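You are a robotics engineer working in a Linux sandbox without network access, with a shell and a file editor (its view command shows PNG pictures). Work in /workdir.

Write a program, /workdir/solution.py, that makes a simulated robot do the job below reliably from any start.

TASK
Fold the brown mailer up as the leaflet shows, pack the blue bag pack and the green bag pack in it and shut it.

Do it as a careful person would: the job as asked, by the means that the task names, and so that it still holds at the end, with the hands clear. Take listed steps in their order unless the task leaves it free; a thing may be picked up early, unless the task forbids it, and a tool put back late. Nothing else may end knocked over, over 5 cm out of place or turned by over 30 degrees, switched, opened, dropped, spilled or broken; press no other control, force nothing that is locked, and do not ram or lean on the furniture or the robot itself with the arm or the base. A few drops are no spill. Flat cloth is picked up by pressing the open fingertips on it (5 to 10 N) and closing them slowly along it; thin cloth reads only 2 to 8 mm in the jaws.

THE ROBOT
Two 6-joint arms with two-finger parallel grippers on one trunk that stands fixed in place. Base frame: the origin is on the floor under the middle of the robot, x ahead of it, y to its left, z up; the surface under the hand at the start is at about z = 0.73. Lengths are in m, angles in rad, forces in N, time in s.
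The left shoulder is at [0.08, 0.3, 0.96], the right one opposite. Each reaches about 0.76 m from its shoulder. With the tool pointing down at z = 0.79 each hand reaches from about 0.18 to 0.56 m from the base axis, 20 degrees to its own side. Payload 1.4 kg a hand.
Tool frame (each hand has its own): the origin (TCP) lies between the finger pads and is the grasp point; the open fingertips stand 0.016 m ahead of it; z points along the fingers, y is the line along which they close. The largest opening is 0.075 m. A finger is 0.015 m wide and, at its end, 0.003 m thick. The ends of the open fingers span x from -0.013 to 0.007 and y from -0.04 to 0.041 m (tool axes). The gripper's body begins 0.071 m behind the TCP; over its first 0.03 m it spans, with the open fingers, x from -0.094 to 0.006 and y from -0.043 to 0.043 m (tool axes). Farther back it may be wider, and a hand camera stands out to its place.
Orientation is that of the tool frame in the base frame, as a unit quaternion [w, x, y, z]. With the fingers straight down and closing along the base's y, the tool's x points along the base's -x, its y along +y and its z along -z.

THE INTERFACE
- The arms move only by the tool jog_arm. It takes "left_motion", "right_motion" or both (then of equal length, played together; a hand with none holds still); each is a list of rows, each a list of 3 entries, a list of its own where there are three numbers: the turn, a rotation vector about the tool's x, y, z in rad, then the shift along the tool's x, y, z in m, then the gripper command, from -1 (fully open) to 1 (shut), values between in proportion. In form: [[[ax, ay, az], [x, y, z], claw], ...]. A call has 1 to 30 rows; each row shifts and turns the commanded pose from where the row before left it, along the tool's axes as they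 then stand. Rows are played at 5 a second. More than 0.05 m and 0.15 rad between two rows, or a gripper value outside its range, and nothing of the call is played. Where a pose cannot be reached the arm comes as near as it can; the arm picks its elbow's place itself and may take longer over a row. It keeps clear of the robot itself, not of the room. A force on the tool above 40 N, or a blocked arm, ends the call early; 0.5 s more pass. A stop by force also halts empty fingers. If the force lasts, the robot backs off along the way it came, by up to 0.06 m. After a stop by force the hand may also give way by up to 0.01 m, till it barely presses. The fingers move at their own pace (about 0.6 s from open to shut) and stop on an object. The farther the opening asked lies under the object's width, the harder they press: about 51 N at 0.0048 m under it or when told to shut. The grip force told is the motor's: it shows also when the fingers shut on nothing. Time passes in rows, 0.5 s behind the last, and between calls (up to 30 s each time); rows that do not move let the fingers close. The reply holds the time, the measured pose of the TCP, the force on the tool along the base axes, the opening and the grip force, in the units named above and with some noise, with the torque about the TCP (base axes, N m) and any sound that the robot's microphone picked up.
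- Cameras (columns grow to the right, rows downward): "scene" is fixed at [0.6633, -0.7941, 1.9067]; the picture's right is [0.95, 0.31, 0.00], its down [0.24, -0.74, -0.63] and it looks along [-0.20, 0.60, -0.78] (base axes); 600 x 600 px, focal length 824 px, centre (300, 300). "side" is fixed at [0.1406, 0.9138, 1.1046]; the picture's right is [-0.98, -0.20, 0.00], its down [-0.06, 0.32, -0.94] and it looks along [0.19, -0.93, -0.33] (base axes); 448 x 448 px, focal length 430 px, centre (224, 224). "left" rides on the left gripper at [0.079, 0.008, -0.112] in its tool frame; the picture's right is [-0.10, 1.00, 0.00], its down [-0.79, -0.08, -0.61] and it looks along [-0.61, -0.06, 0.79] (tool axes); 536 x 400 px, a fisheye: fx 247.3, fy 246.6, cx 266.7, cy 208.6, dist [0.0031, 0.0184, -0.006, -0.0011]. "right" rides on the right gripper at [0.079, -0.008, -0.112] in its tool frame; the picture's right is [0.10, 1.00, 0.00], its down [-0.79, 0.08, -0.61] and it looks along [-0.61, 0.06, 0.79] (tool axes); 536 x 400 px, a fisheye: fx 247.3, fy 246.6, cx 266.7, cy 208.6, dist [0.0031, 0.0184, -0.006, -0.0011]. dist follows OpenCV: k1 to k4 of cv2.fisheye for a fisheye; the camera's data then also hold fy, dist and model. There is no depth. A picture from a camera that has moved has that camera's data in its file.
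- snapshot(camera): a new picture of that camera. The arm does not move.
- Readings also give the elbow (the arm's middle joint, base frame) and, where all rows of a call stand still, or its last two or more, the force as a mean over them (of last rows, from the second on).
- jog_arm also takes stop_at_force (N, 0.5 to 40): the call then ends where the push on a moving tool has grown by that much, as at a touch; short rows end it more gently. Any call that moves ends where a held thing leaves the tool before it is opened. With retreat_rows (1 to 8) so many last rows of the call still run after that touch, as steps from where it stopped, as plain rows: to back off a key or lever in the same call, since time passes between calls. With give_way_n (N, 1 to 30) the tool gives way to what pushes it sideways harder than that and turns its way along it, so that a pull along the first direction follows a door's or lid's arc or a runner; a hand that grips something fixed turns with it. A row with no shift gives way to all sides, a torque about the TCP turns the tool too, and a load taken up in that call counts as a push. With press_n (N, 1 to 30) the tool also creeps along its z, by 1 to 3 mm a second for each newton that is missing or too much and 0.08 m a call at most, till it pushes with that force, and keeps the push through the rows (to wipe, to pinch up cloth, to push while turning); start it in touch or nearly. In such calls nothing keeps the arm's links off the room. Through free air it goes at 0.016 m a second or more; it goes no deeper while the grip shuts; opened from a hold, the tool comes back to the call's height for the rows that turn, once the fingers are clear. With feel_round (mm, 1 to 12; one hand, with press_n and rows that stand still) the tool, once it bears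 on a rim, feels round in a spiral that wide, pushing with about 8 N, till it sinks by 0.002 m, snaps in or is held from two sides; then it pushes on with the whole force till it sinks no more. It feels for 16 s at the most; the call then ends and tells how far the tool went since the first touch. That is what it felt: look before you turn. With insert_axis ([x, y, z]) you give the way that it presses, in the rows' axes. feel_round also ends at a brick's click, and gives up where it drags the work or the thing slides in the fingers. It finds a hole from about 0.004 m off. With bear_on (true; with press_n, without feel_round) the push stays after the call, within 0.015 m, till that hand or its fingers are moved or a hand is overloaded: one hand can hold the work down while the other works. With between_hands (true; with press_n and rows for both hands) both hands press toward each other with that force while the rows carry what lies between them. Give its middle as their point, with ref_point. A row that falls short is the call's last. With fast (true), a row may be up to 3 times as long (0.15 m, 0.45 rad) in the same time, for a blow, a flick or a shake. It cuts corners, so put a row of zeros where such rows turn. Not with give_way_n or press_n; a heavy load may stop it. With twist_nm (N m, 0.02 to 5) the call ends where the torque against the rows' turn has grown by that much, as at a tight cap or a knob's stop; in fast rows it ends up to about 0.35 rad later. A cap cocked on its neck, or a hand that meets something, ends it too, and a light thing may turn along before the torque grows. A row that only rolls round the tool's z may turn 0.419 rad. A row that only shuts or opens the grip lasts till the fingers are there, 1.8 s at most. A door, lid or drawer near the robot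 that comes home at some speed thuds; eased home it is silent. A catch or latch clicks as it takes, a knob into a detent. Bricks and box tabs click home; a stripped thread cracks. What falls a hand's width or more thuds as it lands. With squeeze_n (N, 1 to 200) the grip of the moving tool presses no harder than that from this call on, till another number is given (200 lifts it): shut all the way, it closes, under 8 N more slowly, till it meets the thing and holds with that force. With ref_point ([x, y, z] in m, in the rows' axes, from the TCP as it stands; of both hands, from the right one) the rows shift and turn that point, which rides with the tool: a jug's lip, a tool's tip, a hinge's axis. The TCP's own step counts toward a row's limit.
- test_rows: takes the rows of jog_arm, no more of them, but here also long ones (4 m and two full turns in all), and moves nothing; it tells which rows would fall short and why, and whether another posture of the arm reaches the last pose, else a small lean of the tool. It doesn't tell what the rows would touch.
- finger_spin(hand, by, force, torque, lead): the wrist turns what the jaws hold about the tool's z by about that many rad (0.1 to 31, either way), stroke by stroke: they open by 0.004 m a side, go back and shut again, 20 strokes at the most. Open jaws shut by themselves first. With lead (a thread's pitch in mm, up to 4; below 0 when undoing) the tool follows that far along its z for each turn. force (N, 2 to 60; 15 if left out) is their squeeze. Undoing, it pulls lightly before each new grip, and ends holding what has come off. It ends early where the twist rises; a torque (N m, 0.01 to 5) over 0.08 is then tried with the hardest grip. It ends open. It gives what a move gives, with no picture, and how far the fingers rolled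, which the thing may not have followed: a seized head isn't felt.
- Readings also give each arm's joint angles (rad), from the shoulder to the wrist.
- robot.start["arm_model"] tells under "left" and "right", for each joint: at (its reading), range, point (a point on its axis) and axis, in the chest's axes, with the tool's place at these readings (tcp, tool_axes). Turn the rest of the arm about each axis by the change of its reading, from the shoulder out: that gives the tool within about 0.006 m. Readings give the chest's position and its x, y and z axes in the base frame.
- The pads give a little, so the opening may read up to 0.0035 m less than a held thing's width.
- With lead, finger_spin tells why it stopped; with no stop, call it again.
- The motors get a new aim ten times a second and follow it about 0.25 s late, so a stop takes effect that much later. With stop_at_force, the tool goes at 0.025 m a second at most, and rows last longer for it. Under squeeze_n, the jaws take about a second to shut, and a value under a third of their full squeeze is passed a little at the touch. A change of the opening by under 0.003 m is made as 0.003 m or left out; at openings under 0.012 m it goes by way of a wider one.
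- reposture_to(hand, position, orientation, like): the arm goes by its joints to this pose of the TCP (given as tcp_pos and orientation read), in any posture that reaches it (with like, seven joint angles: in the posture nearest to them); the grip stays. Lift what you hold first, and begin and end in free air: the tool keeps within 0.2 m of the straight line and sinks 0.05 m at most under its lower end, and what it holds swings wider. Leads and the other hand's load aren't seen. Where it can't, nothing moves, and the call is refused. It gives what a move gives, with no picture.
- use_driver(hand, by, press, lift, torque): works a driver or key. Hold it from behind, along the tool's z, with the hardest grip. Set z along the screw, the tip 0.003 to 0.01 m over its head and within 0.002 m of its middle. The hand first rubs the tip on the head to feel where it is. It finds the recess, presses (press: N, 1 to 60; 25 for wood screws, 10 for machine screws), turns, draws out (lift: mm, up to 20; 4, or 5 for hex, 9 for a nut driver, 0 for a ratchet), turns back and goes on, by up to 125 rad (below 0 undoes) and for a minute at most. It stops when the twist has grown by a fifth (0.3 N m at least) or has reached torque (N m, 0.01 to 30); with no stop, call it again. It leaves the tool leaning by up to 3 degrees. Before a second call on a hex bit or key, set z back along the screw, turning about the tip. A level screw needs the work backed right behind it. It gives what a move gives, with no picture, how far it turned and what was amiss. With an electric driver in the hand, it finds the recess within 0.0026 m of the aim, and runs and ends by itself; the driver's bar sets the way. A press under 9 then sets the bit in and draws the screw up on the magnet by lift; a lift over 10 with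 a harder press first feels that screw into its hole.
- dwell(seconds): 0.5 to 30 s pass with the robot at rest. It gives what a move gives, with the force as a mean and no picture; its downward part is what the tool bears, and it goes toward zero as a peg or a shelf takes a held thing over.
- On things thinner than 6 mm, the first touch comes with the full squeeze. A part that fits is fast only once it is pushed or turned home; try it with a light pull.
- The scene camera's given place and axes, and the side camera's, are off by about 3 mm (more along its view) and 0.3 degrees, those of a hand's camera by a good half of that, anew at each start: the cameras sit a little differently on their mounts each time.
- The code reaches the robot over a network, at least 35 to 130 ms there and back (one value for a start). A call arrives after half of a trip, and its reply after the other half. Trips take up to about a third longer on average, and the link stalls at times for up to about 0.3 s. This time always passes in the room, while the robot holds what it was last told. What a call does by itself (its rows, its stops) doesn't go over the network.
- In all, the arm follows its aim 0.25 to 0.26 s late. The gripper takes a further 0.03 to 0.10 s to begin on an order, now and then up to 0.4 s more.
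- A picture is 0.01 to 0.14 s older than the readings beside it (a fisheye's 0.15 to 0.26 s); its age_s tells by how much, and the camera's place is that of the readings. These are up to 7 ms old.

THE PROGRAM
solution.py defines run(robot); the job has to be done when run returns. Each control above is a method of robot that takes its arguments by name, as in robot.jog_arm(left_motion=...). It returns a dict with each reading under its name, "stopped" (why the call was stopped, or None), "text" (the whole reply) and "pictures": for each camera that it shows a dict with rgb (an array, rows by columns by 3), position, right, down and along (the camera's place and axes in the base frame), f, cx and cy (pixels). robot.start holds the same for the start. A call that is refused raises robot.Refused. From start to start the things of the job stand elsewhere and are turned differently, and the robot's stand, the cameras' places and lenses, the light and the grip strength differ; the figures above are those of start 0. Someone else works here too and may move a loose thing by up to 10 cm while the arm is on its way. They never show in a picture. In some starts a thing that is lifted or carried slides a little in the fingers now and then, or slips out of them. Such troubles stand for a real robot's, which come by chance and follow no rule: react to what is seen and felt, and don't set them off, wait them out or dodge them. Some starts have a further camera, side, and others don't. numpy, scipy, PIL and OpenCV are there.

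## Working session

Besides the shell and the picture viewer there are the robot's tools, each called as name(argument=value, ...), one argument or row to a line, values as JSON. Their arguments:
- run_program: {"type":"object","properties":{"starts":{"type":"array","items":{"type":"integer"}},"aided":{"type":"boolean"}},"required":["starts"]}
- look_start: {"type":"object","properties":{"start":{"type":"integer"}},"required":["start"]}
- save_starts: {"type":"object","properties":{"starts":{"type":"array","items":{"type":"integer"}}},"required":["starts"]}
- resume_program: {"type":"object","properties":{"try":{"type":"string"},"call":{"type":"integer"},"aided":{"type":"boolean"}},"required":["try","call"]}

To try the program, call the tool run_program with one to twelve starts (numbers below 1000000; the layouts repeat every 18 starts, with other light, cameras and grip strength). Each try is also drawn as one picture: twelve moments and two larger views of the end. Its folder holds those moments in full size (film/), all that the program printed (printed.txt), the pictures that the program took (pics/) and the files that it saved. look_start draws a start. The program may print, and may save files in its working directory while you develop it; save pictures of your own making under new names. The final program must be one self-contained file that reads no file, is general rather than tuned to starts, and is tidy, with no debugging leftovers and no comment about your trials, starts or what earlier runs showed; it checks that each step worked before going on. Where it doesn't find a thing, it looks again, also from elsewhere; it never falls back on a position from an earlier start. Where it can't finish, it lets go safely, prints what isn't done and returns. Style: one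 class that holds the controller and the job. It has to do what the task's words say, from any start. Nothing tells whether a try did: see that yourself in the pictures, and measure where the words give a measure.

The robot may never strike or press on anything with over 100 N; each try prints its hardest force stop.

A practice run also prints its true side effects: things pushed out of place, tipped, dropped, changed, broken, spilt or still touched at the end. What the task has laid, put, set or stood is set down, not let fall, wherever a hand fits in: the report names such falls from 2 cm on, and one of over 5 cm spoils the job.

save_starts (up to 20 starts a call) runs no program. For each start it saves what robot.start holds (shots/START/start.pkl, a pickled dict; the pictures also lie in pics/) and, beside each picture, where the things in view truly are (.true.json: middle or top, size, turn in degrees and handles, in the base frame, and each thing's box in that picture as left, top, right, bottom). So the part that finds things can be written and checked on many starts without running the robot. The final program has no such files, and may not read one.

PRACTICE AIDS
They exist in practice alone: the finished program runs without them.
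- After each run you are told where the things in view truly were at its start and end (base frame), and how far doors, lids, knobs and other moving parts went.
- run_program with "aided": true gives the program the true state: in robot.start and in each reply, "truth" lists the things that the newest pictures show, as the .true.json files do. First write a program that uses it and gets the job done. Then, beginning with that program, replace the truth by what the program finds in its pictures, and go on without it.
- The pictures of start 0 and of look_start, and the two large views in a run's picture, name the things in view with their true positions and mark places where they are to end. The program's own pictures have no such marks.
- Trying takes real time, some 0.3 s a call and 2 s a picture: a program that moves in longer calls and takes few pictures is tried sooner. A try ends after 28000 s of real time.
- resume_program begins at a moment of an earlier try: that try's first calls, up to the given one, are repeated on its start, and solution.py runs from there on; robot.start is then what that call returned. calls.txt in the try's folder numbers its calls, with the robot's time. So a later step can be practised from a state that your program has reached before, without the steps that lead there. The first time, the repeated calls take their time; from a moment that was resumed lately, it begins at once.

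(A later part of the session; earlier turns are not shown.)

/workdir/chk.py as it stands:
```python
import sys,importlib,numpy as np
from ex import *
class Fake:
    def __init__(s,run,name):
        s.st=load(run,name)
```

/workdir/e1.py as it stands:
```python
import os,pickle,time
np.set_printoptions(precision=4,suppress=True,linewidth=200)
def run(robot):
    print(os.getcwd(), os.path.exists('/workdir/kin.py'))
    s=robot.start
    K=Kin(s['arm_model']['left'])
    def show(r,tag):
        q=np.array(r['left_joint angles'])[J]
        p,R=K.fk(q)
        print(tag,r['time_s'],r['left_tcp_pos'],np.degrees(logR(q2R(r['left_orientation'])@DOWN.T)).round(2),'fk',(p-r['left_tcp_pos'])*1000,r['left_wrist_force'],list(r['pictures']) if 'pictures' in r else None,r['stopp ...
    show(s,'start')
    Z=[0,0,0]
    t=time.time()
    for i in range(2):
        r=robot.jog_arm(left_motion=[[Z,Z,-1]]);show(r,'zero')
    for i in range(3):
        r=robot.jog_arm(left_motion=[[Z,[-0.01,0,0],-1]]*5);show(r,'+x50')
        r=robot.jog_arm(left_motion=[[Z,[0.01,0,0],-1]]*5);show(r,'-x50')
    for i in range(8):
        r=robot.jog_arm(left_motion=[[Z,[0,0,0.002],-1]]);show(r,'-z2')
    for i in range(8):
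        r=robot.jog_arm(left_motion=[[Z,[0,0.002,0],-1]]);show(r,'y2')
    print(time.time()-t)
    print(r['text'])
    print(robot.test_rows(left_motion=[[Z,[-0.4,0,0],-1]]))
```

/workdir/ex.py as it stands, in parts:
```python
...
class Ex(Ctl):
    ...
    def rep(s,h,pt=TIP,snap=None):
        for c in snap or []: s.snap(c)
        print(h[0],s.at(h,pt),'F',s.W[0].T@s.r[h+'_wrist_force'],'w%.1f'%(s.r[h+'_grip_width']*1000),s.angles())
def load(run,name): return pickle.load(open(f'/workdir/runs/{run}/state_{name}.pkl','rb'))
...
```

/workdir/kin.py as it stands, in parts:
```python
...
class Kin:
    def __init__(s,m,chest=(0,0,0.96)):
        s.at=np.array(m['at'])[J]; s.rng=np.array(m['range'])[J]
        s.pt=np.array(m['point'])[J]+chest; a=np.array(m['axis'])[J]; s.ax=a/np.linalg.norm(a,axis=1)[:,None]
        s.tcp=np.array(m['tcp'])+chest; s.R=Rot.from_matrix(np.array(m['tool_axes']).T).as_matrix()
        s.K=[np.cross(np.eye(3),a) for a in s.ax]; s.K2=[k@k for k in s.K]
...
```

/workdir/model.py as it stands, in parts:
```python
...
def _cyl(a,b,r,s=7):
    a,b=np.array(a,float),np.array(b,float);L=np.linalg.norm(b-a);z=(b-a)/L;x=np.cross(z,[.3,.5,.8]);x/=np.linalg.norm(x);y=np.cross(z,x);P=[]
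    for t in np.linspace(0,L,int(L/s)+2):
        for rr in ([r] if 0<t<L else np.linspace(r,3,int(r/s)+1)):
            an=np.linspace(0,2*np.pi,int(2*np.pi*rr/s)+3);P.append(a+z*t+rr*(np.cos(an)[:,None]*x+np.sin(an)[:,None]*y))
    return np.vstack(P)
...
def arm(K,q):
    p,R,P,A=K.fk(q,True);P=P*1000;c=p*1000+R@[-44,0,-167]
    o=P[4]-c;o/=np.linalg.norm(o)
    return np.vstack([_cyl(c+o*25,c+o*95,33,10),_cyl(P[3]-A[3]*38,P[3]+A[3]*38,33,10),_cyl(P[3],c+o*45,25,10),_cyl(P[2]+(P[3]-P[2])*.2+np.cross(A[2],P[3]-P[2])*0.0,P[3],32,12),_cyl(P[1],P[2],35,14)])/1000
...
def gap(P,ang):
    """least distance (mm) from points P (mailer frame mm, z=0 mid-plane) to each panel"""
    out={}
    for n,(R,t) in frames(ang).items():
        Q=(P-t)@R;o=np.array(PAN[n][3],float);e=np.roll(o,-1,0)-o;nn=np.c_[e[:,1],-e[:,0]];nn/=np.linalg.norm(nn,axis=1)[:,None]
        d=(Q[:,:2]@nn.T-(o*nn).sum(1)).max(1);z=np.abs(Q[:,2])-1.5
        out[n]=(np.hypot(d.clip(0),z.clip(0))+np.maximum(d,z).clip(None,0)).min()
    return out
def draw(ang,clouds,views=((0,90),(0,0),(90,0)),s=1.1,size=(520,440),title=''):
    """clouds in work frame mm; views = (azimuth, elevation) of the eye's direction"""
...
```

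View /workdir/v/a.png

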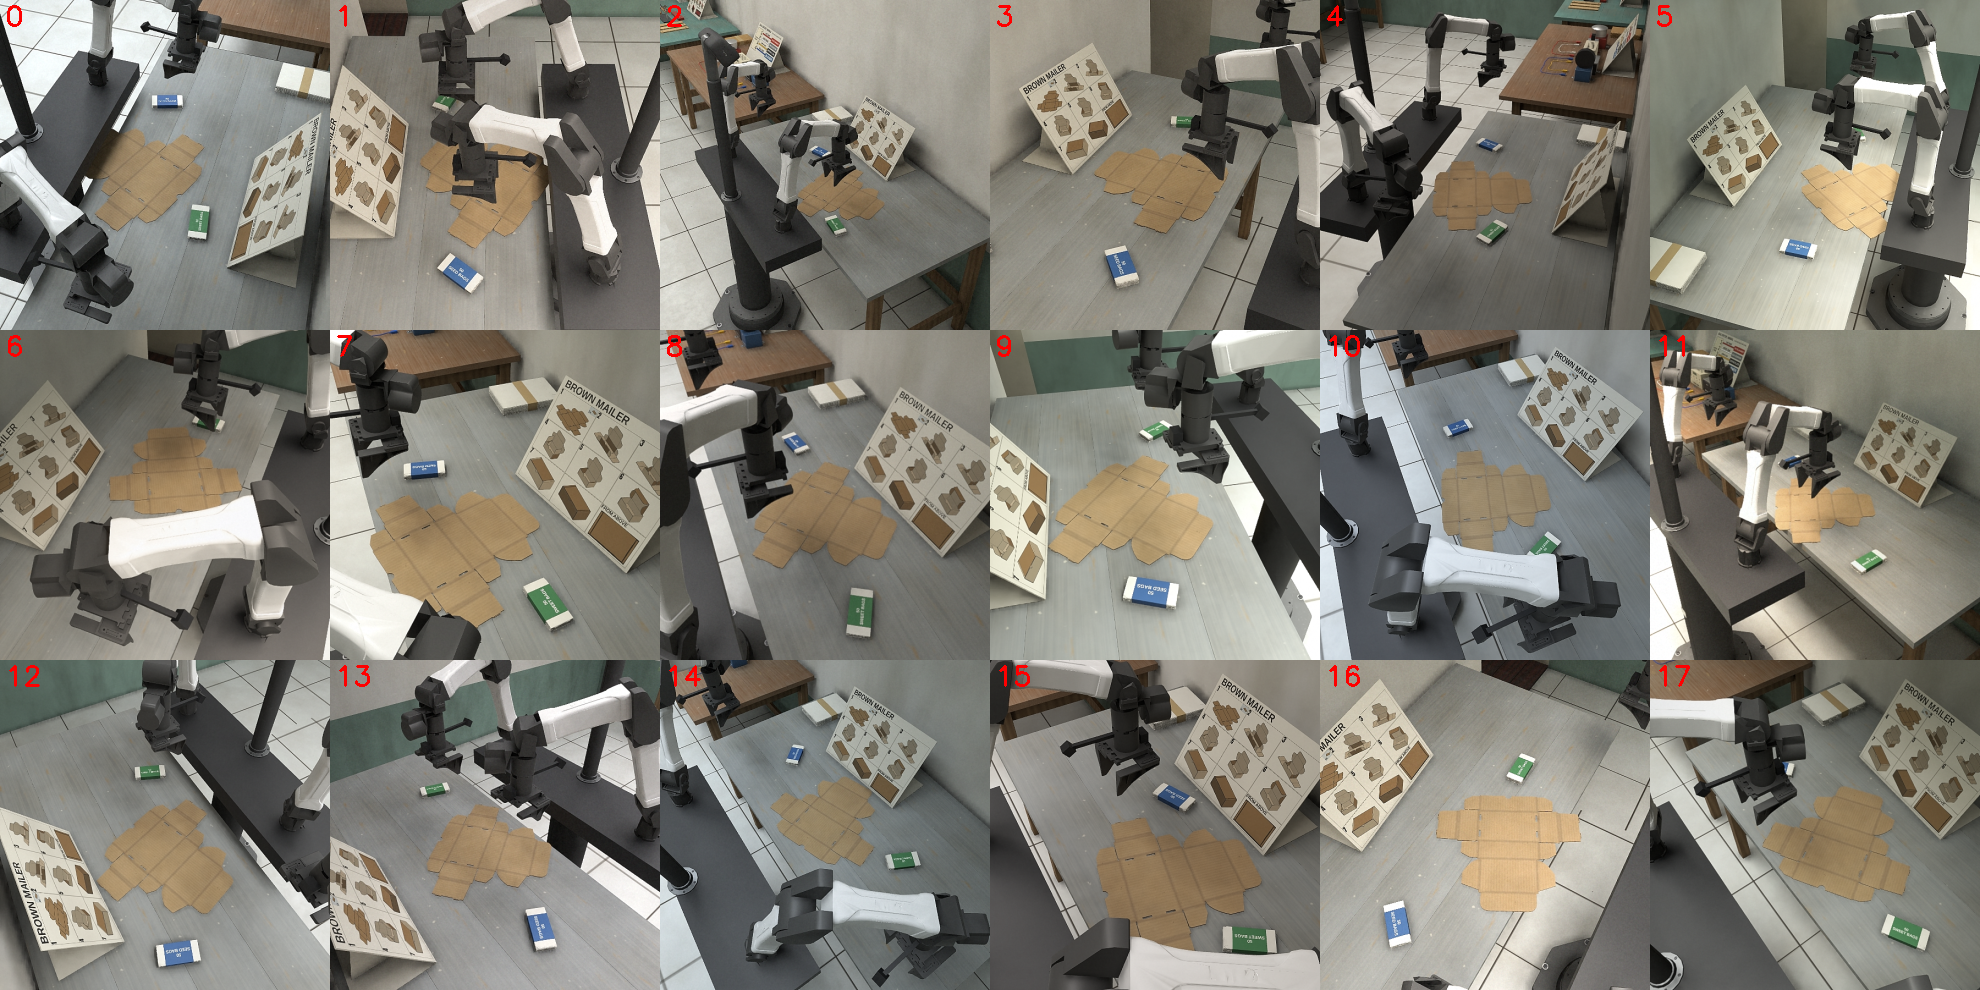

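```bash
cd /workdir; mkdir -p old; mv a?.py e1.py chk.py dev.py geo.py outl.py old/ 2>/dev/null; mkdir -p src; cat > src/0_head.py <<'E'
"""Fold the brown mailer, pack the two bag packs in it and shut it.

The job is described in millimetres and degrees in the mailer's own frame: the origin lies
on the table under the middle of the base, X points to the lid, Y to the left of it, Z up.
The arms are described in metres and radians in the robot's base frame.
"""
import cv2
import numpy as np

LEFT, RIGHT = 1, -1
NAME = {LEFT: 'left', RIGHT: 'right'}
DEG = np.pi / 180
TABLE = 0.730
DOWN = np.diag([-1.0, 1.0, -1.0])

# Arm: the six moving joints, their stiffness, and the lag that friction and sag give them.
JOINTS = [0, 1, 3, 4, 5, 6]
STIFFNESS = np.array([80, 80, 80, 10, 10, 10.0])
FRICTION = np.array([0.43, 1.5, 1.0, 0.7, 0.72, 0.85]) * DEG
SAG = np.array([0, -0.3, 0, 0, 0, 0]) * DEG
MID_POSTURE = np.array([0.5, 0.8, 1.3, 0.7, 1.6, 0])

# Errors of an arm, as expected value and spread: joint offsets (6), shift and tilt of the
# shoulder (3 + 3), shift and tilt of the tool (3 + 3), backlash (6), joint scale (6).
ERROR_MEAN = np.r_[np.array([0, 0.8, 0, 0, 0, 0]) * DEG, 0, 0, 0, 0, -DEG, 0, np.zeros(6),
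                   np.array([0.2, 0.1, 0.1, 0.25, 0.23, 0.2]) * DEG, np.zeros(6)]
ERROR_SPREAD = np.r_[np.array([3, 1, 1, 4, 1, 4]) * DEG, 0.015, 0.015, 0.006, 0.7 * DEG, DEG, DEG,
                     [0.002] * 3, [0.3 * DEG] * 3, [0.1 * DEG] * 3, [0.15 * DEG] * 3, [0.004] * 6]


def rot(vector):
    return cv2.Rodrigues(np.array(vector, float))[0]


def rotvec(R):
    v = np.array([R[2, 1] - R[1, 2], R[0, 2] - R[2, 0], R[1, 0] - R[0, 1]]) / 2
    sine, cosine = np.linalg.norm(v), (np.trace(R) - 1) / 2
    if sine < 1e-6:
        return v if cosine > 0 else cv2.Rodrigues(R)[0].ravel()
    return v * np.arctan2(sine, cosine) / sine


def quaternion_matrix(q):
    q = np.array(q, float) / np.linalg.norm(q)
    K = np.cross(np.eye(3), q[1:])
    return np.eye(3) + 2 * q[0] * K + 2 * K @ K


def spin(degrees):
    return rot([0, 0, degrees * DEG])


def wrap(degrees):
    return (degrees + 180) % 360 - 180


def attitude(heel, roll=0, pitch=0):
    """A hand that points down, its heel toward the given azimuth, then rolled and pitched."""
    return spin(heel) @ rot([roll * DEG, 0, 0]) @ rot([0, pitch * DEG, 0]) @ DOWN


def fingertip(side=0, width=0):
    """The end of one finger (side +-1) or the point between both, in the tool's frame."""
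    return np.array([0.5, side * (width / 2 + 1), 16.0])


def panel_table():
    """name: (parent, point on the crease, axis of the fold, outline when flat)."""
    table = {
        'base': (None, None, None, [(-54, -93), (54, -93), (54, 93), (-54, 93)]),
        'front': ('base', (-54, 0), (0, 1), [(-113, -90), (-54, -90), (-54, 90), (-113, 90)]),
        'back': ('base', (54, 0), (0, -1), [(54, -90), (113, -90), (113, 90), (54, 90)]),
        'lid': ('back', (113, 0), (0, -1), [(113, -82), (217.4, -82), (217.4, 82), (113, 82)]),
        'tuck': ('lid', (217.4, 0), (0, -1), [(217.4, -78), (253, -78), (265, -73), (269.5, -62),
                                              (269.5, 62), (265, 73), (253, 78), (217.4, 78)])}
    ear = [(57, 90), (111, 90), (110, 116), (95, 140), (60, 140), (57.5, 137)]
    wing = [(113.5, 82), (210.5, 82), (192, 132.5), (158, 132.5), (142, 122), (129, 110), (120, 98)]
    for side in (LEFT, RIGHT):
        for name, parent, crease, outline in (
                ('front ear', 'front', 90, [(-x, y) for x, y in ear[::-1]]),
                ('back ear', 'back', 90, ear),
                ('outer', 'base', 93, [(-55.5, 93), (55.5, 93), (55.5, 152.5), (-55.5, 152.5)]),
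                ('top', ('outer', side), 152.5, [(-51.5, 152.5), (51.5, 152.5), (51.5, 159), (-51.5, 159)]),
                ('inner', ('top', side), 159, [(-51.5, 159), (51.5, 159), (49, 217), (-49, 217)]),
                ('wing', 'lid', 82, wing)):
            table[name, side] = (parent, (0, side * crease), (side, 0),
                                 [(x, side * y) for x, y in outline[::side]])
    return table


PANELS = panel_table()


class Trouble(Exception):
    """A step did not go as planned."""


class MailerJob:
    def __init__(self, robot):
        self.robot = robot
        self.reading = robot.start
        self.links, self.command, self.width, self.target, self.aim = {}, {}, {}, {}, {}
        self.heading, self.load, self.error, self.sightings = {}, {}, {}, {}
        for hand, name in NAME.items():
            self.links[hand] = self.measure_links(robot.start['arm_model'][name])
            self.error[hand] = ERROR_MEAN.copy()
            self.sightings[hand] = []
            self.width[hand] = 75.0
            self.rest_here(hand)
        self.sounds = []
        self.place = np.zeros(3)
        self.mirror = 1
        self.angle = dict.fromkeys(PANELS, 0.0)

E
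cat > src/1_arm.py <<'E'
    # ------------------------------------------------------------------ kinematics

    def measure_links(self, model):
        chest = np.array([0, 0, 0.96])
        axes = np.array(model['axis'])[JOINTS]
        links = dict(at=np.array(model['at'])[JOINTS], range=np.array(model['range'])[JOINTS],
                     points=np.array(model['point'])[JOINTS] + chest,
                     axes=axes / np.linalg.norm(axes, axis=1)[:, None],
                     tcp=np.array(model['tcp']) + chest, tool=rot(rotvec(np.array(model['tool_axes']).T)))
        posture = np.array([0, 0.5, 1.5, 1.0, np.pi / 2, 0])
        p, R, points, axes = self.chain(links, posture)
        along = np.linalg.lstsq(np.c_[axes[4], -axes[5]], points[5] - points[4], rcond=None)[0][0]
        wrist = points[4] + axes[4] * along
        plane = np.r_[points[1:4], [wrist]] @ [1, 0, 1j] - points[0, 0]
        links.update(posture=posture, wrist=R.T @ (wrist - p), shoulder=plane[0], bones=np.diff(plane),
                     pitch=np.arctan2(R[0, 2], -R[2, 2]),
                     signs=np.sign([axes[0, 2], *-axes[1:4, 1], axes[4, 0], -axes[5, 2]]))
        return links

    @staticmethod
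    def chain(links, q):
        """The tool's nominal pose, and a point on each joint's axis with its direction."""
        R, t, points, axes = np.eye(3), np.zeros(3), [], []
        for point, axis, turn in zip(links['points'], links['axes'], q - links['at']):
            points.append(R @ point + t)
            axes.append(R @ axis)
            step = rot(axis * turn)
            R, t = R @ step, t + R @ (point - step @ point)
        return R @ links['tcp'] + t, R @ links['tool'], np.array(points), np.array(axes)

    @staticmethod
    def unchain(links, p, R):
        """Joint angles for a nominal pose, elbow up; a pose too far away gives a straight arm."""
        wrist = p + R @ links['wrist']
        out = wrist[:2] - links['points'][0, :2]
        azimuth = np.arctan2(out[1], out[0])
        M = rot([0, 0, -azimuth]) @ R
        roll, pitch = np.arcsin(np.clip(M[1, 2], -1, 1)), np.arctan2(M[0, 2], -M[2, 2])
        twist = attitude(0, roll / DEG).T @ rot([0, pitch, 0]) @ M
        pitch -= links['pitch']
        upper, fore, offset = links['bones']
        span = complex(np.hypot(*out), wrist[2]) - links['shoulder'] - offset * np.exp(1j * pitch)
        a, b = abs(upper), abs(fore)
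        elbow = np.arccos(np.clip((abs(span) ** 2 - a * a - b * b) / (2 * a * b), -1, 1))
        lift = np.angle(span) + np.arctan2(b * np.sin(elbow), a + b * np.cos(elbow))
        first, second = lift - np.angle(upper), lift - elbow - np.angle(fore)
        turns = [azimuth, first, second - first, pitch - second, roll, np.arctan2(twist[1, 0], twist[0, 0])]
        return links['posture'] + links['signs'] * turns

    def true_pose(self, hand, angles, error=None):
        e = self.error[hand] if error is None else error
        links = self.links[hand]
        p, R = self.chain(links, angles + e[:6] + e[24:] * (angles - MID_POSTURE))[:2]
        tilt, root = rot(e[9:12]), links['points'][0]
        return tilt @ (p + R @ e[12:15] - root) + root + e[6:9], tilt @ R @ rot(e[15:18])

    def angles_for(self, hand, p, R):
        e, links = self.error[hand], self.links[hand]
        tilt, root = rot(e[9:12]), links['points'][0]
        R = tilt.T @ R @ rot(-e[15:18])
        q = self.unchain(links, tilt.T @ (p - root - e[6:9]) + root - R @ e[12:15], R)
        return (q - e[:6] + e[24:] * MID_POSTURE) / (1 + e[24:])

    def slack(self, hand, angles):
        """How far the nearest joint is from its end stop."""
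        low, high = self.links[hand]['range'].T
        return min((angles - low).min(), (high - angles).min())

    def read_joints(self, hand):
        return np.array(self.reading[NAME[hand] + '_joint angles'])[JOINTS]

    def read_pose(self, hand):
        return (np.array(self.reading[NAME[hand] + '_tcp_pos']),
                quaternion_matrix(self.reading[NAME[hand] + '_orientation']))

    def read_width(self, hand):
        return self.reading[NAME[hand] + '_grip_width'] * 1000

    def sensed_pose(self, hand, q=None, lag=None, error=None):
        """Where the tool truly is, from the motors' angles and the way they are pulled."""
        if q is None:
            q = self.read_joints(hand)
            lag = self.target[hand] - q
        e = self.error[hand] if error is None else error
        return self.true_pose(hand, q - e[18:24] * np.tanh(lag / (0.6 * FRICTION)), e)

    # ---------------------------------------------------------------------- motion

    def rest_here(self, hand):
        """The robot has taken the measured pose as its command."""
        self.command[hand] = self.read_pose(hand)
        self.target[hand] = self.read_joints(hand)
        self.aim[hand] = self.read_joints(hand)
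        self.heading[hand] = np.zeros(6)
        self.load[hand] = np.zeros(6)

    def frame(self, place=None):
        """Axes and origin of the mailer's frame; mirrored work has its Y reversed."""
        x, y, turn = self.place if place is None else place
        return spin(turn) * [1, self.mirror, 1], np.array([x / 1000, y / 1000, TABLE])

    def leg(self, point, turn, width=None, by=fingertip(), push=(0, 0, 0), at=None,
            pace=20, rows=None, place=None):
        """One straight move of the tool point `by` to `point`, pushing with `push` through `at`."""
        axes, origin = self.frame(place)
        flip = np.array([1, self.mirror, 1])
        R = axes @ (attitude(*turn) if len(np.shape(turn)) == 1 else turn) * flip
        by = by * flip / 1000
        p = axes @ point / 1000 + origin
        force = axes @ push
        lever = R @ by + (0 if at is None else axes @ np.subtract(at, point) / 1000)
        return dict(p=p, R=R, width=width, by=by, load=np.r_[force, np.cross(lever, force)],
                    pace=pace / 1000, rows=rows)

    def route(self, hand, legs):
        """Joint angles, opening and load for each row along the legs."""
        angles, width, load = self.aim[hand], self.width[hand], self.load[hand]
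        steps = []
        for leg in legs:
            p0, R0 = self.true_pose(hand, angles)
            by, turn = leg['by'], rotvec(R0.T @ leg['R'])
            shift = leg['p'] - p0 - R0 @ by
            width = width if leg['width'] is None else leg['width']
            first, last = angles, self.angles_for(hand, leg['p'] - leg['R'] @ by, leg['R'])
            rows = leg['rows'] or int(max(np.linalg.norm(shift) / leg['pace'],
                                          np.abs(last - first).max() / (5 * leg['pace']))) + 1
            for t in np.arange(1, rows + 1) / rows:
                if leg.get('swing'):
                    angles = first + (last - first) * t
                else:
                    R = R0 @ rot(turn * t)
                    angles = self.angles_for(hand, p0 + R0 @ by + shift * t - R @ by, R)
                steps.append((angles, width, load + (leg['load'] - load) * t))
            load = leg['load']
        return steps

    def go(self, legs, rest=0, **options):
        """Play the legs of one hand or both, allowing for the joints' friction and give."""
        routes = {hand: self.route(hand, way if isinstance(way, list) else [way]) for hand, way in legs.items()}
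        count = max(map(len, routes.values())) + rest
        if any(self.slack(hand, step[0]) < -0.05 for hand in routes for step in routes[hand]):
            self.out_of_reach(routes)
        rows = {hand: [] for hand in routes}
        for i in range(count):
            poses = {hand: self.lead(hand, *steps[min(i, len(steps) - 1)]) for hand, steps in routes.items()}
            parts = 1 + int(max(max(np.linalg.norm(p - self.command[hand][0]) / 0.048,
                                    np.linalg.norm(rotvec(self.command[hand][1].T @ R)) / 0.145)
                                for hand, (p, R) in poses.items()))
            for left in range(parts, 0, -1):
                for hand, (p, R) in poses.items():
                    p0, R0 = self.command[hand]
                    shift, turn = (p - p0) / left, rotvec(R0.T @ R) / left
                    rows[hand].append([turn.tolist(), (R0.T @ shift).tolist(), 1 - self.width[hand] / 37.5])
                    self.command[hand] = (p0 + shift, R0 @ rot(turn))
        for i in range(0, len(rows[hand]), 30):
            self.send({hand: rows[hand][i:i + 30] for hand in rows}, options)

    def out_of_reach(self, routes):
        raise Trouble('a pose is out of reach')

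    def lead(self, hand, angles, width, load):
        """The pose to command so that the arm comes to `angles` and bears `load` there."""
        links = self.links[hand]
        self.heading[hand] = np.clip(self.heading[hand] + (angles - self.aim[hand]) / (0.15 * DEG), -1, 1)
        p, _, points, axes = self.chain(links, angles)
        torque = np.cross(axes, p - points) @ load[:3] + axes @ load[3:]
        target = angles + self.heading[hand] * (FRICTION + self.error[hand][18:24]) + SAG + torque / STIFFNESS
        self.target[hand] = np.clip(target, links['range'][:, 0] + 0.01, links['range'][:, 1] - 0.01)
        self.aim[hand], self.width[hand], self.load[hand] = angles, float(width), load
        return self.chain(links, self.target[hand])[:2]

    def send(self, rows, options):
        reply = self.robot.jog_arm(**{NAME[hand] + '_motion': rows[hand] for hand in rows}, **options)
        self.take(reply)
        short = [key for key in reply if 'out of reach' in key]
        if reply['stopped'] or short:
            for hand in rows:
                self.rest_here(hand)
            raise Trouble(reply['stopped'] or short[0])

    def take(self, reply):
        self.reading = reply
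        self.sounds += [str(value) for key, value in reply.items() if 'sound' in key or 'hear' in key]

    def wait(self, seconds):
        self.take(self.robot.dwell(seconds=seconds))

    def where(self, hand, by=fingertip()):
        """A tool point's place in the mailer's frame."""
        axes, origin = self.frame()
        p, R = self.sensed_pose(hand)
        return axes.T @ (p + R @ (by * [1, self.mirror, 1]) / 1000 - origin) * 1000

    def free(self, point, turn, width=None, pace=35):
        """A leg through free air to a place in the base frame, made joint by joint."""
        mirror, self.mirror = self.mirror, 1
        leg = self.leg(point, turn, width, pace=pace, place=(0, 0, 0))
        self.mirror = mirror
        return dict(leg, swing=True)

    def aside(self, hand, width=None):
        return self.free((300, hand * 400, 190), (0,), width)

    def park(self, *hands):
        self.go({hand: self.aside(hand) for hand in hands})

E
cat > src/5_walls.py <<'E'
    # --------------------------------------------------------- front and back wall

    def on_wall(self, crease, along, radius, slope, lean, width=0, press=0, moment=0, **more):
        """Jaws on a wall whose crease lies at X = crease and which rises at `slope` from -X.

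        `press` keeps the crease on the table while `moment` bends the wall over the base."""
        point = (crease - radius * np.cos(slope * DEG), along, 1.5 + radius * np.sin(slope * DEG))
        through = (crease - np.sign(crease) * 1000 * moment / max(press, 1), np.clip(along, -90, 90), 0)
        return self.leg(point, (-90, 90 - slope, -lean), width, push=(0, 0, -press), at=through, **more)

    def start_front_wall(self):
        """One hand pinches the flat wall's edge up a little, the other slips under and folds it."""
        lifter, folder = self.mirror, -self.mirror
        inner, lower = fingertip(1, 75), fingertip(-1, 24)

        def lift(roll, width, push, height=6, rows=3):
            return self.leg((-42, 45, height), (-90, roll, -12), width, fingertip(1, 70 if width < 75 else 75),
                            push, rows=rows)

        def wedge(x, height=4.5, **more):
            return self.leg((x, -66, height), (-90, 66, 0), 26, lower, **more)

        self.go({lifter: dict(lift(3.3, 75, (0, 0, 0), 70, None), swing=True),
                 folder: dict(wedge(-150, 70), swing=True)})
        self.go({lifter: [lift(3.3, 75, (0, 0, 0), 20), lift(3.3, 75, (0, 0, 0), rows=4)],
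                 folder: [wedge(-140, 22, rows=3), wedge(-135, 12, rows=3)]})
        self.go({lifter: lift(3.3, 75, (0, 0, -17), rows=4)})
        self.go({lifter: [lift(3.3, 60, (2, 0, -17), rows=5), lift(-6, 60, (2, 0, -17), rows=5)]}, squeeze_n=7)
        self.trace('pinch', lifter)
        self.go({lifter: lift(-8, 60, (2, 0, -17), rows=1), folder: wedge(-125, rows=3)})
        self.go({folder: wedge(-93, push=(1, 0, 0), rows=4)})
        self.trace('wedge', folder)
        self.go({folder: self.leg((-92.5, -66, 15.5), (-90, 66, 0), 0, rows=4)}, rest=2)
        self.go({folder: self.on_wall(-54, -66, 41, 28, 0, press=6, moment=0.35, rows=3)})
        self.trace('held', folder)
        self.go({lifter: [self.leg((-40, 45, 6), (-90, -6, -12), 75, inner, rows=3),
                          self.leg((-30, 45, 70), (-90, -15, -12), 75, inner), self.aside(lifter)]}, squeeze_n=200)
        self.go({folder: [self.on_wall(-54, -66, 41, slope, 0, press=7, moment=0.35) for slope in (45, 60, 75, 90)]})
        self.wait(8)
        self.trace('folded', folder)
        self.go({folder: [self.on_wall(-54, -66, 41, 70, 0, press=4, moment=0.2), self.on_wall(-54, -66, 41, 50, 0),
                          self.on_wall(-54, -66, 41, 50, 0, 24, rows=3), self.on_wall(-54, -66, 100, 50, 0, 24)]})

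    def take_front_wall(self, hand, along, lean):
        slope = self.angle['front']

        def jaws(radius, width, **more):
            return self.on_wall(-54, along + (radius - 32) * np.tan(lean * DEG), radius, slope, lean, width, **more)

        self.go({hand: dict(jaws(110, 44), swing=True)})
        self.go({hand: [jaws(75, 44), jaws(45, 30, pace=10), jaws(32, 26, pace=7), jaws(32, 0, rows=4)]})
        self.trace('taken', hand)
        if self.read_width(hand) < 1:
            raise Trouble('the front wall is not in the jaws')

    def carry(self, hand, along, lean, slope, place, lift=4):
        """Slide the mailer to `place` by its front wall."""
        change = np.subtract(place, self.place)
        count = int(max(np.hypot(*change[:2]) / 30, abs(change[2]) / 8)) + 1
        self.go({hand: [self.on_wall(-54, along, 32 + lift, slope, lean, place=self.place + change * i / count)
                        for i in range(count + 1)] + [self.on_wall(-54, along, 32, slope, lean, place=place, rows=2)]})
        self.place = np.array(place, float)

    def raise_walls(self):
        m = self.mirror
        holder, folder = -m, m
        along, lean = -25, 30
        self.take_front_wall(holder, along, lean)
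        self.go({holder: self.on_wall(-54, along, 32, 60, lean, press=3, moment=0.15)})
        self.carry(holder, along, lean, 60, (self.depth, -m * 60, m * 108))
        self.trace('carried', holder)
        self.go({holder: [self.on_wall(-54, along, 32, slope, lean, press=8, moment=0.45) for slope in range(75, 146, 10)]})
        self.trace('over', holder)
        self.wait(25)
        self.trace('over', holder)
        self.go({holder: [self.on_wall(-54, along, 32, slope, lean, press=press, moment=press * 0.05)
                          for slope, press in ((130, 6), (115, 4), (100, 2), (85, 0))]})
        self.carry(holder, along, lean, 85, (self.depth, -m * 80, m * 45))
        self.trace('carried', holder)
        self.mark('front')

E
cat > src/9_tail.py <<'E'

def run(robot):
    MailerJob(robot).work()
E
cat > build.py <<'E'
import glob
open('/workdir/job.py','w').write(''.join(open(f).read() for f in sorted(glob.glob('/workdir/src/*.py'))))
E
cat > dev.py <<'E'
"""dev harness: truth, marks, logs"""
import numpy as np,pickle,re
from job import *
np.set_printoptions(precision=1,suppress=True,linewidth=200)
def key(n):
    w=n.split()[2:]
    s={'left':1,'right':-1}.get(w[0])
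    if s: return ({'front ear':'front ear','back ear':'back ear','outer wall':'outer','wall top':'top','inner wall':'inner','lid wing':'wing'}[' '.join(w[1:])],s)
    return w[0]
def short(k): return k if isinstance(k,str) else 'LR'[k[1]<0]+''.join(w[0] for w in k[0].split())
class Spy:
    def __init__(s,robot,job): s.r=robot;s.j=job;s.start=robot.start;s.Refused=robot.Refused
    def __getattr__(s,name):
        def f(**k):
            r=getattr(s.r,name)(**k);j=s.j
            j.n+=1;j.note(r)
            e=dict(kind=name,n=j.n,r={a:b for a,b in r.items() if a not in('pictures','truth')},truth=dict(j.truth),target=dict(j.target),error=dict(j.error),place=j.place.copy(),angle=dict(j.angle))
            if name=='snapshot': e.update(c=k['camera'],cam=r['pictures'][k['camera']],r={a:b for a,b in j.reading.items() if a not in('pictures','truth')},kind='snap')
            j.log.append(e)
            if r.get('stopped') or any('out of reach' in a for a in r): print('STOP',j.n,r['stopped'],[(a,r[a]) for a in r if 'out of reach' in a])
            for a in r:
                if 'sound' in a or 'hear' in a: print('SOUND',j.n,a,r[a])
            return r
        return f
class Dev(MailerJob):
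    DRY=False
    def __init__(s,robot,resume=None):
        s.n=0;s.truth={};s.log=[];s.depth=420
        if resume:
            st=pickle.load(open(f'/workdir/runs/{resume[0]}/state_{resume[1]}.pkl','rb'))
            if 'cmd' in st:
                robot.start['arm_model']=st['model'];MailerJob.__init__(s,robot)
                for h,n in NAME.items():
                    s.command[h]=st['cmd'][n];s.width[h]=(1-st['grip'][n])*37.5;s.error[h]=st['par'][n];s.target[h]=st['qc'][n];s.aim[h]=st['aim'][n];s.heading[h]=st['dir'][n];s.sightings[h]=st['obs'][n]
                s.n=st['n'];s.truth=st['truth']
            else: s.__dict__.update(st)
            if not s.DRY and 'left_tcp_pos' in robot.start: s.reading=robot.start
        else: MailerJob.__init__(s,robot)
        s.robot=Spy(robot,s);s.note(robot.start)
    def note(s,r):
        t=r.get('truth')
        if t:
            for x in (t['things'] if isinstance(t,dict) else t): s.truth[x['name']]=dict(x,n=s.n)
    def tplace(s):
        m=s.truth['brown mailer'];return np.array([m['centre'][0]*1000,m['centre'][1]*1000,wrap(m['yaw']+90)])
    def tangles(s): return {key(n):t['now'] for n,t in s.truth.items() if 'now' in t}
    def cheat(s,*cams):
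        for c in cams: s.robot.snapshot(camera=c)
        s.place=s.tplace();s.angle.update(s.tangles())
    def trace(s,tag,*hands):
        o=f'[{s.n}] {tag}'
        for h in hands: o+=f" {NAME[h][0]}{s.where(h)} F{s.frame()[0].T@s.reading[NAME[h]+'_wrist_force']} w{s.read_width(h):.1f}"
        if 'brown mailer' in s.truth:
            m=s.truth['brown mailer'];o+=f" | {s.tplace().round().astype(int)} z{m['centre'][2]*1000-731.5:.0f} t{m['tilt']} "+' '.join(f"{short(key(n))}={t['now']:.0f}"+('' if t['n']==s.n else '?') for n,t in sorted(s.truth.items()) if 'now' in t and abs(t['now'])>1.9)
        print(o)
    def view(s,*a,**k): pass
    def snap(s,*cams):
        for c in cams: s.robot.snapshot(camera=c)
    def mark(s,name):
        st={k:v for k,v in s.__dict__.items() if k not in('robot','log')};st['reading']={k:v for k,v in s.reading.items() if k!='pictures'}
        pickle.dump(st,open(f'state_{name}.pkl','wb'));print('MARK',name,s.n)
    def save(s): pickle.dump(dict(log=s.log,links=s.links,truth=s.truth),open('log.pkl','wb'))
    def out_of_reach(s,routes):
        for h,st in routes.items():
            for i,x in enumerate(st):
                if s.slack(h,x[0])<-.05: print('REACH',NAME[h],i,len(st),x[0].round(2));break
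        if not s.DRY: raise Trouble('reach')
def main(f,resume=None):
    def run(robot):
        d=Dev(robot,resume)
        try: f(d)
        except Trouble as e: print('TROUBLE',e);d.trace('end',1,-1)
        finally: d.save()
    return run
E
cat > dry.py <<'E'
"""dry run of solution.py: reach and clearances. dry.py [-v] [view indices]"""
import sys,build,types,pickle,cv2
import dev
from dev import *
from model import hand as handcloud,_cyl,draw,cKDTree
import model
OLD={'front':'fw','back':'bw','lid':'l','tuck':'tf'}
def oldang(a): return {(OLD.get(k) or (k if isinstance(k,str) else 'lr'[k[1]<0]+{'front ear':'fe','back ear':'be','outer':'ow','top':'wt','inner':'iw','wing':'lW'}[k[0]])):v for k,v in a.items()}
def armcloud(s,h,q):
    p,R,P,A=s.chain(s.links[h],q);P=P*1000;c=p*1000+R@[-44,0,-167];o=P[4]-c;o/=np.linalg.norm(o)
    return np.vstack([_cyl(c+o*25,c+o*95,33,10),_cyl(P[3]-A[3]*38,P[3]+A[3]*38,33,10),_cyl(P[3],c+o*45,25,10),_cyl(P[2]+(P[3]-P[2])*.2,P[3],32,12),_cyl(P[1],P[2],35,14)])/1000
def cloud(s,h,nominal=False):
    q=(s.target if nominal else s.aim)[h];p0,R0=s.chain(s.links[h],q)[:2];p,R=(p0,R0) if nominal else s.true_pose(h,q)
    return np.vstack([handcloud(NAME[h],s.width[h])@R.T+p,(armcloud(s,h,q)-p0)@R0@R.T+p])
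NF=2*len(model.FING);LOG=[];W={}
lead0=Dev.lead
def lead(s,h,*a):
    o=lead0(s,h,*a);W['i']=W.get('i',0)+1
    def low(k,v): W[k]=min(W.get(k,(9e9,)),v)
    lo,hi=s.links[h]['range'].T;m=np.minimum(s.aim[h]-lo,hi-s.aim[h]);low('lim',(round(m.min(),2),NAME[h][0],int(m.argmin())+1,W['i']))
    for nom in(False,True):
        a,b=cloud(s,h,nom),cloud(s,-h,nom);low('hands',(round(min(cKDTree(a).query(b[::2],distance_upper_bound=0.08)[0].min(),.08)*1000),W['i']))
        P=a[:-550];low('slab',(round(1000*np.linalg.norm(np.c_[P[:,0]-.166,np.abs(P[:,2]-.82)-.035,np.abs(P[:,1])-.43].clip(0),axis=1).min()),W['i']))
        if not nom: low('body',(round(a[NF:,2].min()*1000-730),W['i']));low('tips',(round(a[:NF,2].min()*1000-730),W['i']));low('far',(-round(a[a[:,2]<.95,0].max(initial=0)*1000),))
    return o
def send(s,rows,options):
    s.n+=1
    for h in rows:
        q=np.zeros(7);q[JOINTS]=s.aim[h];s.reading[NAME[h]+'_joint angles']=q;s.reading[NAME[h]+'_grip_width']=max(s.width[h],2.5)/1000
    if W and ('-v' in sys.argv or W['hands'][0]<25 or W['lim'][0]<.2 or W['slab'][0]<25 or W['body'][0]<10 or W['tips'][0]<2): print(f'  call {s.n} ({W.pop("i")}):',*[f'{k} {" ".join(map(str,v))};' for k,v in W.items()])
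    W.clear()
def view(s,ang={},title='',tilt=0,**k):
    m,s.mirror=s.mirror,1;R,t=s.frame();s.mirror=m;ang=oldang({**s.angle,**ang});C=[(cloud(s,h)-t)@R*1000 for h in(1,-1)]
    if tilt: C=[(c-[-54,0,0])@rot([0,-tilt*DEG,0])+[-54,0,0] for c in C]
    for h,c in zip('lr',C):
        g=model.gap(np.c_[-c[:,1],c[:,0],c[:,2]-1.5],ang);g={n:round(float(v),1) for n,v in g.items() if v<10}
        if g: print('  view',len(LOG),title,h,g)
    LOG.append(draw(ang,C,title=title,**k))
Dev.lead=lead;Dev.send=send;Dev.view=view;Dev.DRY=True
Dev.trace=lambda s,t,*a:'-v' in sys.argv and print(s.n,t);Dev.mark=Dev.save=Dev.snap=lambda s,*a:None;Dev.cheat=lambda s,*a:s.place.any() or setattr(s,'place',s.tplace())
Dev.wait=lambda s,t:setattr(s,'n',s.n+1)
class Rb:
    start=dict(pickle.load(open('shots/14/start.pkl','rb')));start.pop('truth',None);Refused=Exception
import solution
solution.run(Rb)
if LOG:
    a=[int(x) for x in sys.argv[1:] if x.isdigit()] or range(min(3,len(LOG)))
    cv2.imwrite('v/a.png',np.vstack([LOG[i] for i in a]))
E
grep -n "go(" runs/023_start14/solution.py | head -12
cat > solution.py <<'E'
import sys; sys.path.insert(0,'/workdir')
from dev import *
def f(d):
    d.cheat();d.start_front_wall();d.angle['front']=45;d.park(-1);d.cheat('scene');d.mark('started');d.raise_walls()
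run=main(f,('018_start14','d'))
E
python dry.py
```

```text
7:    d.go(left=[L((-42,Y,30),o(3.3),75,A)],right=[L((-165,Yw,30),ow(62),w,f)])
8:    d.go(left=[L((-42,Y,6),o(3.3),75,A,v=.008),L((-42,Y,6),o(3.3),75,A,push=(0,0,-17),n=4)],right=[L((-140,Yw,4),ow(62),w,f,v=.008)]);d.rep('left',A);d.rep('left',FT(-1));d.rep('right',f)
10:    d.go(left=L((-42,Y,6),o(3.3),60,A,push=(2,0,-17),n=5),kw=dict(squeeze_n=7));g=lambda:(d.r['left_grip_width'],d.r['left_finger_force'],fw());print(d.at('left',A),g())
12:        d.go(left=L((-42,Y,6),o(r),60,A,push=(2,0,-17),n=2));print(r,d.at('left',A),g())
14:    d.go(right=L((-102,Yw,4),ow(62),w,f,push=(1,0,0),n=4));d.rep('right',f,['right'])
  call 36 (14): lim 0.51 r 5 2; hands 24 1; slab 74 9; body 16 12; tips 1 13; far -503;
  call 37 (4): lim 0.78 l 4 1; hands 30 1; slab 61 4; body 79 1; tips 1 1; far -451;
  call 38 (10): lim 0.78 l 4 1; hands 33 1; slab 66 1; body 79 1; tips 1 1; far -455;
  call 39 (6): lim 0.54 r 5 2; hands 53 1; slab 84 1; body 8 6; tips 1 6; far -507;
  call 40 (4): lim 0.56 r 5 1; hands 33 4; slab 125 1; body 8 1; tips -1 1; far -521;
  call 41 (6): lim 0.59 r 5 4; hands 35 1; slab 134 3; body 7 1; tips 11 1; far -518;
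  call 48 (20): lim 0.22 r 3 20; hands 80 1; slab 12 20; body 94 19; tips 48 16; far -459;
```

```bash
cd /workdir; python - <<'E'
s=open('src/5_walls.py').read()
s=s.replace("""        self.go({folder: [self.on_wall(-54, -66, 41, 70, 0, press=4, moment=0.2), self.on_wall(-54, -66, 41, 50, 0),
                          self.on_wall(-54, -66, 41, 50, 0, 24, rows=3), self.on_wall(-54, -66, 100, 50, 0, 24)]})
""","""        self.go({folder: [self.on_wall(-54, -66, 41, 70, 0, press=4, moment=0.2), self.on_wall(-54, -66, 41, 50, 0)]})
        self.carry(folder, -66, 41, 50, 0, (self.depth, -self.mirror * 30, self.mirror * 90))
        self.go({folder: [self.on_wall(-54, -66, 41, 50, 0, 24, rows=3), self.on_wall(-54, -66, 100, 50, 0, 24)]})
""")
s=s.replace("def carry(self, hand, along, lean, slope, place, lift=4):","def carry(self, hand, along, radius, slope, lean, place, lift=4):").replace("along, 32 + lift, slope","along, radius + lift, slope").replace("[self.on_wall(-54, along, 32, slope, lean, place=place, rows=2)]","[self.on_wall(-54, along, radius, slope, lean, place=place, rows=2)]")
s=s.replace("self.carry(holder, along, lean, 60,","self.carry(holder, along, 32, 60, lean,").replace("self.carry(holder, along, lean, 85,","self.carry(holder, along, 32, 85, lean,")
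open('src/5_walls.py','w').write(s)
E
python dry.py | tail -3
```

```text
  call 39 (6): lim 0.54 r 5 2; hands 53 1; slab 84 1; body 8 6; tips 1 6; far -507;
  call 40 (4): lim 0.56 r 5 1; hands 33 4; slab 125 1; body 8 1; tips -1 1; far -521;
  call 41 (6): lim 0.59 r 5 4; hands 35 1; slab 134 3; body 7 1; tips 11 1; far -518;
```

resume_program(
  try="018_start14",
  call=34,
  aided=true,
)

```text
start 14: the program ran to its end; ended at 176 s after 24 calls; force stops 0; side effects: order box front is still touched; picture: runs/030_start14/film.png
truly, at the start (base frame, m): brown mailer middle [0.445, -0.003, 0.731], turned -71.0 degrees; blue bag pack middle [0.562, 0.377, 0.738], turned 42.0 degrees; brown mailer inside top [0.449, -0.002, 0.733], turned -71.0 degrees; green bag pack middle [0.608, -0.293, 0.738], turned 153.0 degrees; brown mailer left inner wall middle [0.383, 0.175, 0.731], turned to 0.0 degrees (shut 90.0, open 0.0); brown mailer right inner wall middle [0.507, -0.18, 0.731], turned to 0.0 degrees (shut 90.0, open 0.0); brown mailer right front ear middle [0.405, -0.137, 0.731], turned to -0.0 degrees (shut 90.0, open 0.0)
truly, at the end (base frame, m): brown mailer middle [0.421, -0.081, 0.732], turned -43.0 degrees; blue bag pack middle [0.562, 0.377, 0.738], turned 42.0 degrees; brown mailer inside top [0.424, -0.078, 0.733], turned -43.0 degrees; green bag pack middle [0.607, -0.295, 0.738], turned 155.0 degrees; brown mailer front wall middle [0.382, -0.122, 0.761], turned to 84.7 degrees (shut 90.0, open 0.0); brown mailer right front ear middle [0.462, -0.203, 0.759], turned to -7.8 degrees (shut 90.0, open 0.0); brown mailer right outer wall middle [0.51, -0.166, 0.732], turned to 0.4 degrees (shut 90.0,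 open 0.0); brown mailer left front ear middle [0.298, -0.047, 0.759], turned to -7.8 degrees (shut 90.0, open 0.0); brown mailer back wall middle [0.479, -0.02, 0.732], turned to -0.0 degrees (shut 90.0, open 0.0); brown mailer right wall top middle [0.534, -0.188, 0.732], turned to 0.0 degrees (shut 90.0, open 0.0); brown mailer left outer wall middle [0.332, 0.003, 0.732], turned to 0.1 degrees (shut 90.0, open 0.0); brown mailer right back ear middle [0.56, -0.1, 0.732], turned to 0.4 degrees (shut 90.0, open 0.0); brown mailer right inner wall middle [0.558, -0.211, 0.732], turned to -0.0 degrees (shut 90.0, open 0.0); brown mailer left wall top middle [0.308, 0.026, 0.732], turned to 0.1 degrees (shut 90.0, open 0.0); brown mailer left back ear middle [0.395, 0.057, 0.732], turned to 0.9 degrees (shut 90.0, open 0.0); brown mailer left inner wall middle [0.284, 0.048, 0.732], turned to 0.0 degrees (shut 90.0, open 0.0)
truly, parts that move: brown mailer left inner wall turns from 90 (shut) to 0 (open) degrees: 0 at the start, 0 to 0 on the way, 0 at the end; brown mailer right inner wall turns from 90 (shut) to 0 (open) degrees: 0 at the start, 0 to 0 on the way, -0 at the end; brown mailer right front ear turns from 90 (shut) to 0 (open) degrees: -0 at the start, -18.9 to 0.8 on the way, -7.8 at the end; brown mailer left lid wing turns from 90 (shut) to 0 (open) degrees: 0 at the start, 0 to 0.8 on the way, 0.8 at the end; brown mailer left back ear turns from 90 (shut) to 0 (open) degrees: 0 at the start, 0 to 0.9 on the way, 0.9 at the end; brown mailer tuck flap turns from 90 (shut) to 0 (open) degrees: 0 at the start, 0 to 0 on the way, 0 at the end; brown mailer lid turns from 90 (shut) to 0 (open) degrees: 0 at the start, 0 to 0.2 on the way, 0.2 at the end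; brown mailer left wall top turns from 90 (shut) to 0 (open) degrees: 0.1 at the start, 0.1 to 0.1 on the way, 0.1 at the end
[38] pinch l[-81.3  47.3   9.1] F[-4.  -3.  14.3] w60.0 | [427  -5  64] z-0 t0 front=9
[40] wedge r[-89.2 -68.6  16.2] F[-4.3  1.9  4.7] w26.0 | [427  -5  64] z-0 t0 front=11
[42] held r[-87.9 -70.9  19.4] F[2.1 1.4 2.8] w2.5 | [427  -5  64] z-0 t0 front=28
[45] folded r[-56.7 -69.3  40.5] F[-5.2  2.2  7.3] w2.5 | [424  -8  65] z-0 t0 front=90
MARK started 50
[52] taken r[-74.6 -29.7  29.5] F[-1.2  1.2  3.3] w2.5 | [424 -37  92] z0 t0 front=51
[54] carried r[-75.3 -28.9  32.7] F[-1.2  0.9  4.1] w2.5 | [429 -63 107] z0 t0 front=60
[55] over r[-29.1 -27.5  24.2] F[-4.   3.8 11.5] w2.8 | [426 -63 109] z2 t1 front=141 Lfe=-6 Rfe=-5
[56] over r[-28.  -27.6  21. ] F[-2.2 -0.   9. ] w2.5 | [426 -63 108] z-0 t0 front=145 Lfe=-19 Rfe=-19
[58] carried r[-54.6 -25.8  37.7] F[-2.2 -0.5  4.3] w2.5 | [421 -81  47] z0 t0 front=85 Lfe=-8 Rfe=-8
MARK front 58
```

```bash
cd /workdir
python - <<'E'
s=open('src/5_walls.py').read()
s=s.replace("range(75, 146, 10)","range(75, 136, 10)")
s+='''
    def raise_back_wall(self):
        m = self.mirror
        holder, folder = -m, m
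        along, lean, tilt = -25, 30, 25
        slope = self.angle['front'] - tilt - 5

        def reach(back, width, **more):
            return self.on_wall(-54, 120 + back * np.sin(50 * DEG), 142 + back * np.cos(50 * DEG), 180 - tilt, 50, width, **more)

        def fold(angle, width=0, back=0, **more):
            return self.on_wall(54, 120 + back * np.sin(50 * DEG), 34 + back * np.cos(50 * DEG), 180 - angle, 50, width, **more)

        self.go({holder: self.on_wall(-54, along, 32, slope, lean, press=2), folder: dict(reach(110, 60), swing=True)}, rest=2)
        self.trace('tilted', holder, folder)
        self.snap(NAME[folder])
        self.go({folder: [reach(40, 60), reach(0, 60, pace=10), reach(0, 0, rows=5)]})
        self.view({'front': slope + tilt}, tilt=tilt)
        self.trace('ear', holder, folder)
        if self.read_width(folder) < 1:
            raise Trouble('the back ear is not in the jaws')
        self.go({holder: [self.on_wall(-54, along, 32, slope, lean, 30, rows=4),
                          self.on_wall(-54, along + 35, 95, slope, lean, 30), self.aside(holder)]})
        self.go({folder: [fold(38, press=6, moment=0.35)] + [fold(angle, press=8, moment=0.45) for angle in range(52, 133, 10)]})
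        self.view({'back': 132})
        self.trace('over', folder)
        self.wait(25)
        self.trace('over', folder)
        self.snap('scene')
        self.go({folder: [fold(angle, press=press, moment=press * 0.05) for angle, press in ((120, 6), (105, 4), (92, 2), (80, 0))]})
        self.trace('back', folder)
        self.mark('back')
        self.go({folder: [fold(80, 30, rows=4), fold(80, 30, 70), self.aside(folder)]})
'''
open('src/5_walls.py','w').write(s)
E
cat > solution.py <<'E'
import sys; sys.path.insert(0,'/workdir')
from dev import *
def f(d):
    d.angle['front']=84;d.raise_back_wall();d.cheat('scene');d.trace('end')
run=main(f,('030_start14','front'))
E
python dry.py -v
```

```text
  call 59 (32): lim 0.24 l 5 28; hands 80 1; slab 56 21; body 56 21; tips 23 19; far -494;
59 tilted
  call 60 (19): lim 0.23 l 5 1; hands 80 1; slab 101 1; body 43 14; tips 30 14; far -497;
  view 0  l {'lbe': -0.9, 'llW': -0.4}
  view 0  r {'fw': -0.9}
60 ear
  call 61 (19): lim 0.22 r 3 9; hands 80 1; slab 17 9; body 55 1; tips 13 1; far -434;
  call 62 (22): lim 0.42 l 5 1; hands 80 1; slab 4 22; body 13 3; tips 20 3; far -491;
  view 1  l {'lbe': -1.0, 'llW': -0.5}
62 over
63 over
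  call 64 (12): lim 0.58 l 3 5; hands 80 1; slab 13 1; body 35 1; tips 21 1; far -422;
64 back
  call 65 (18): lim 0.35 l 4 18; hands 80 1; slab 60 8; body 39 1; tips 28 1; far -461;
65 end
```

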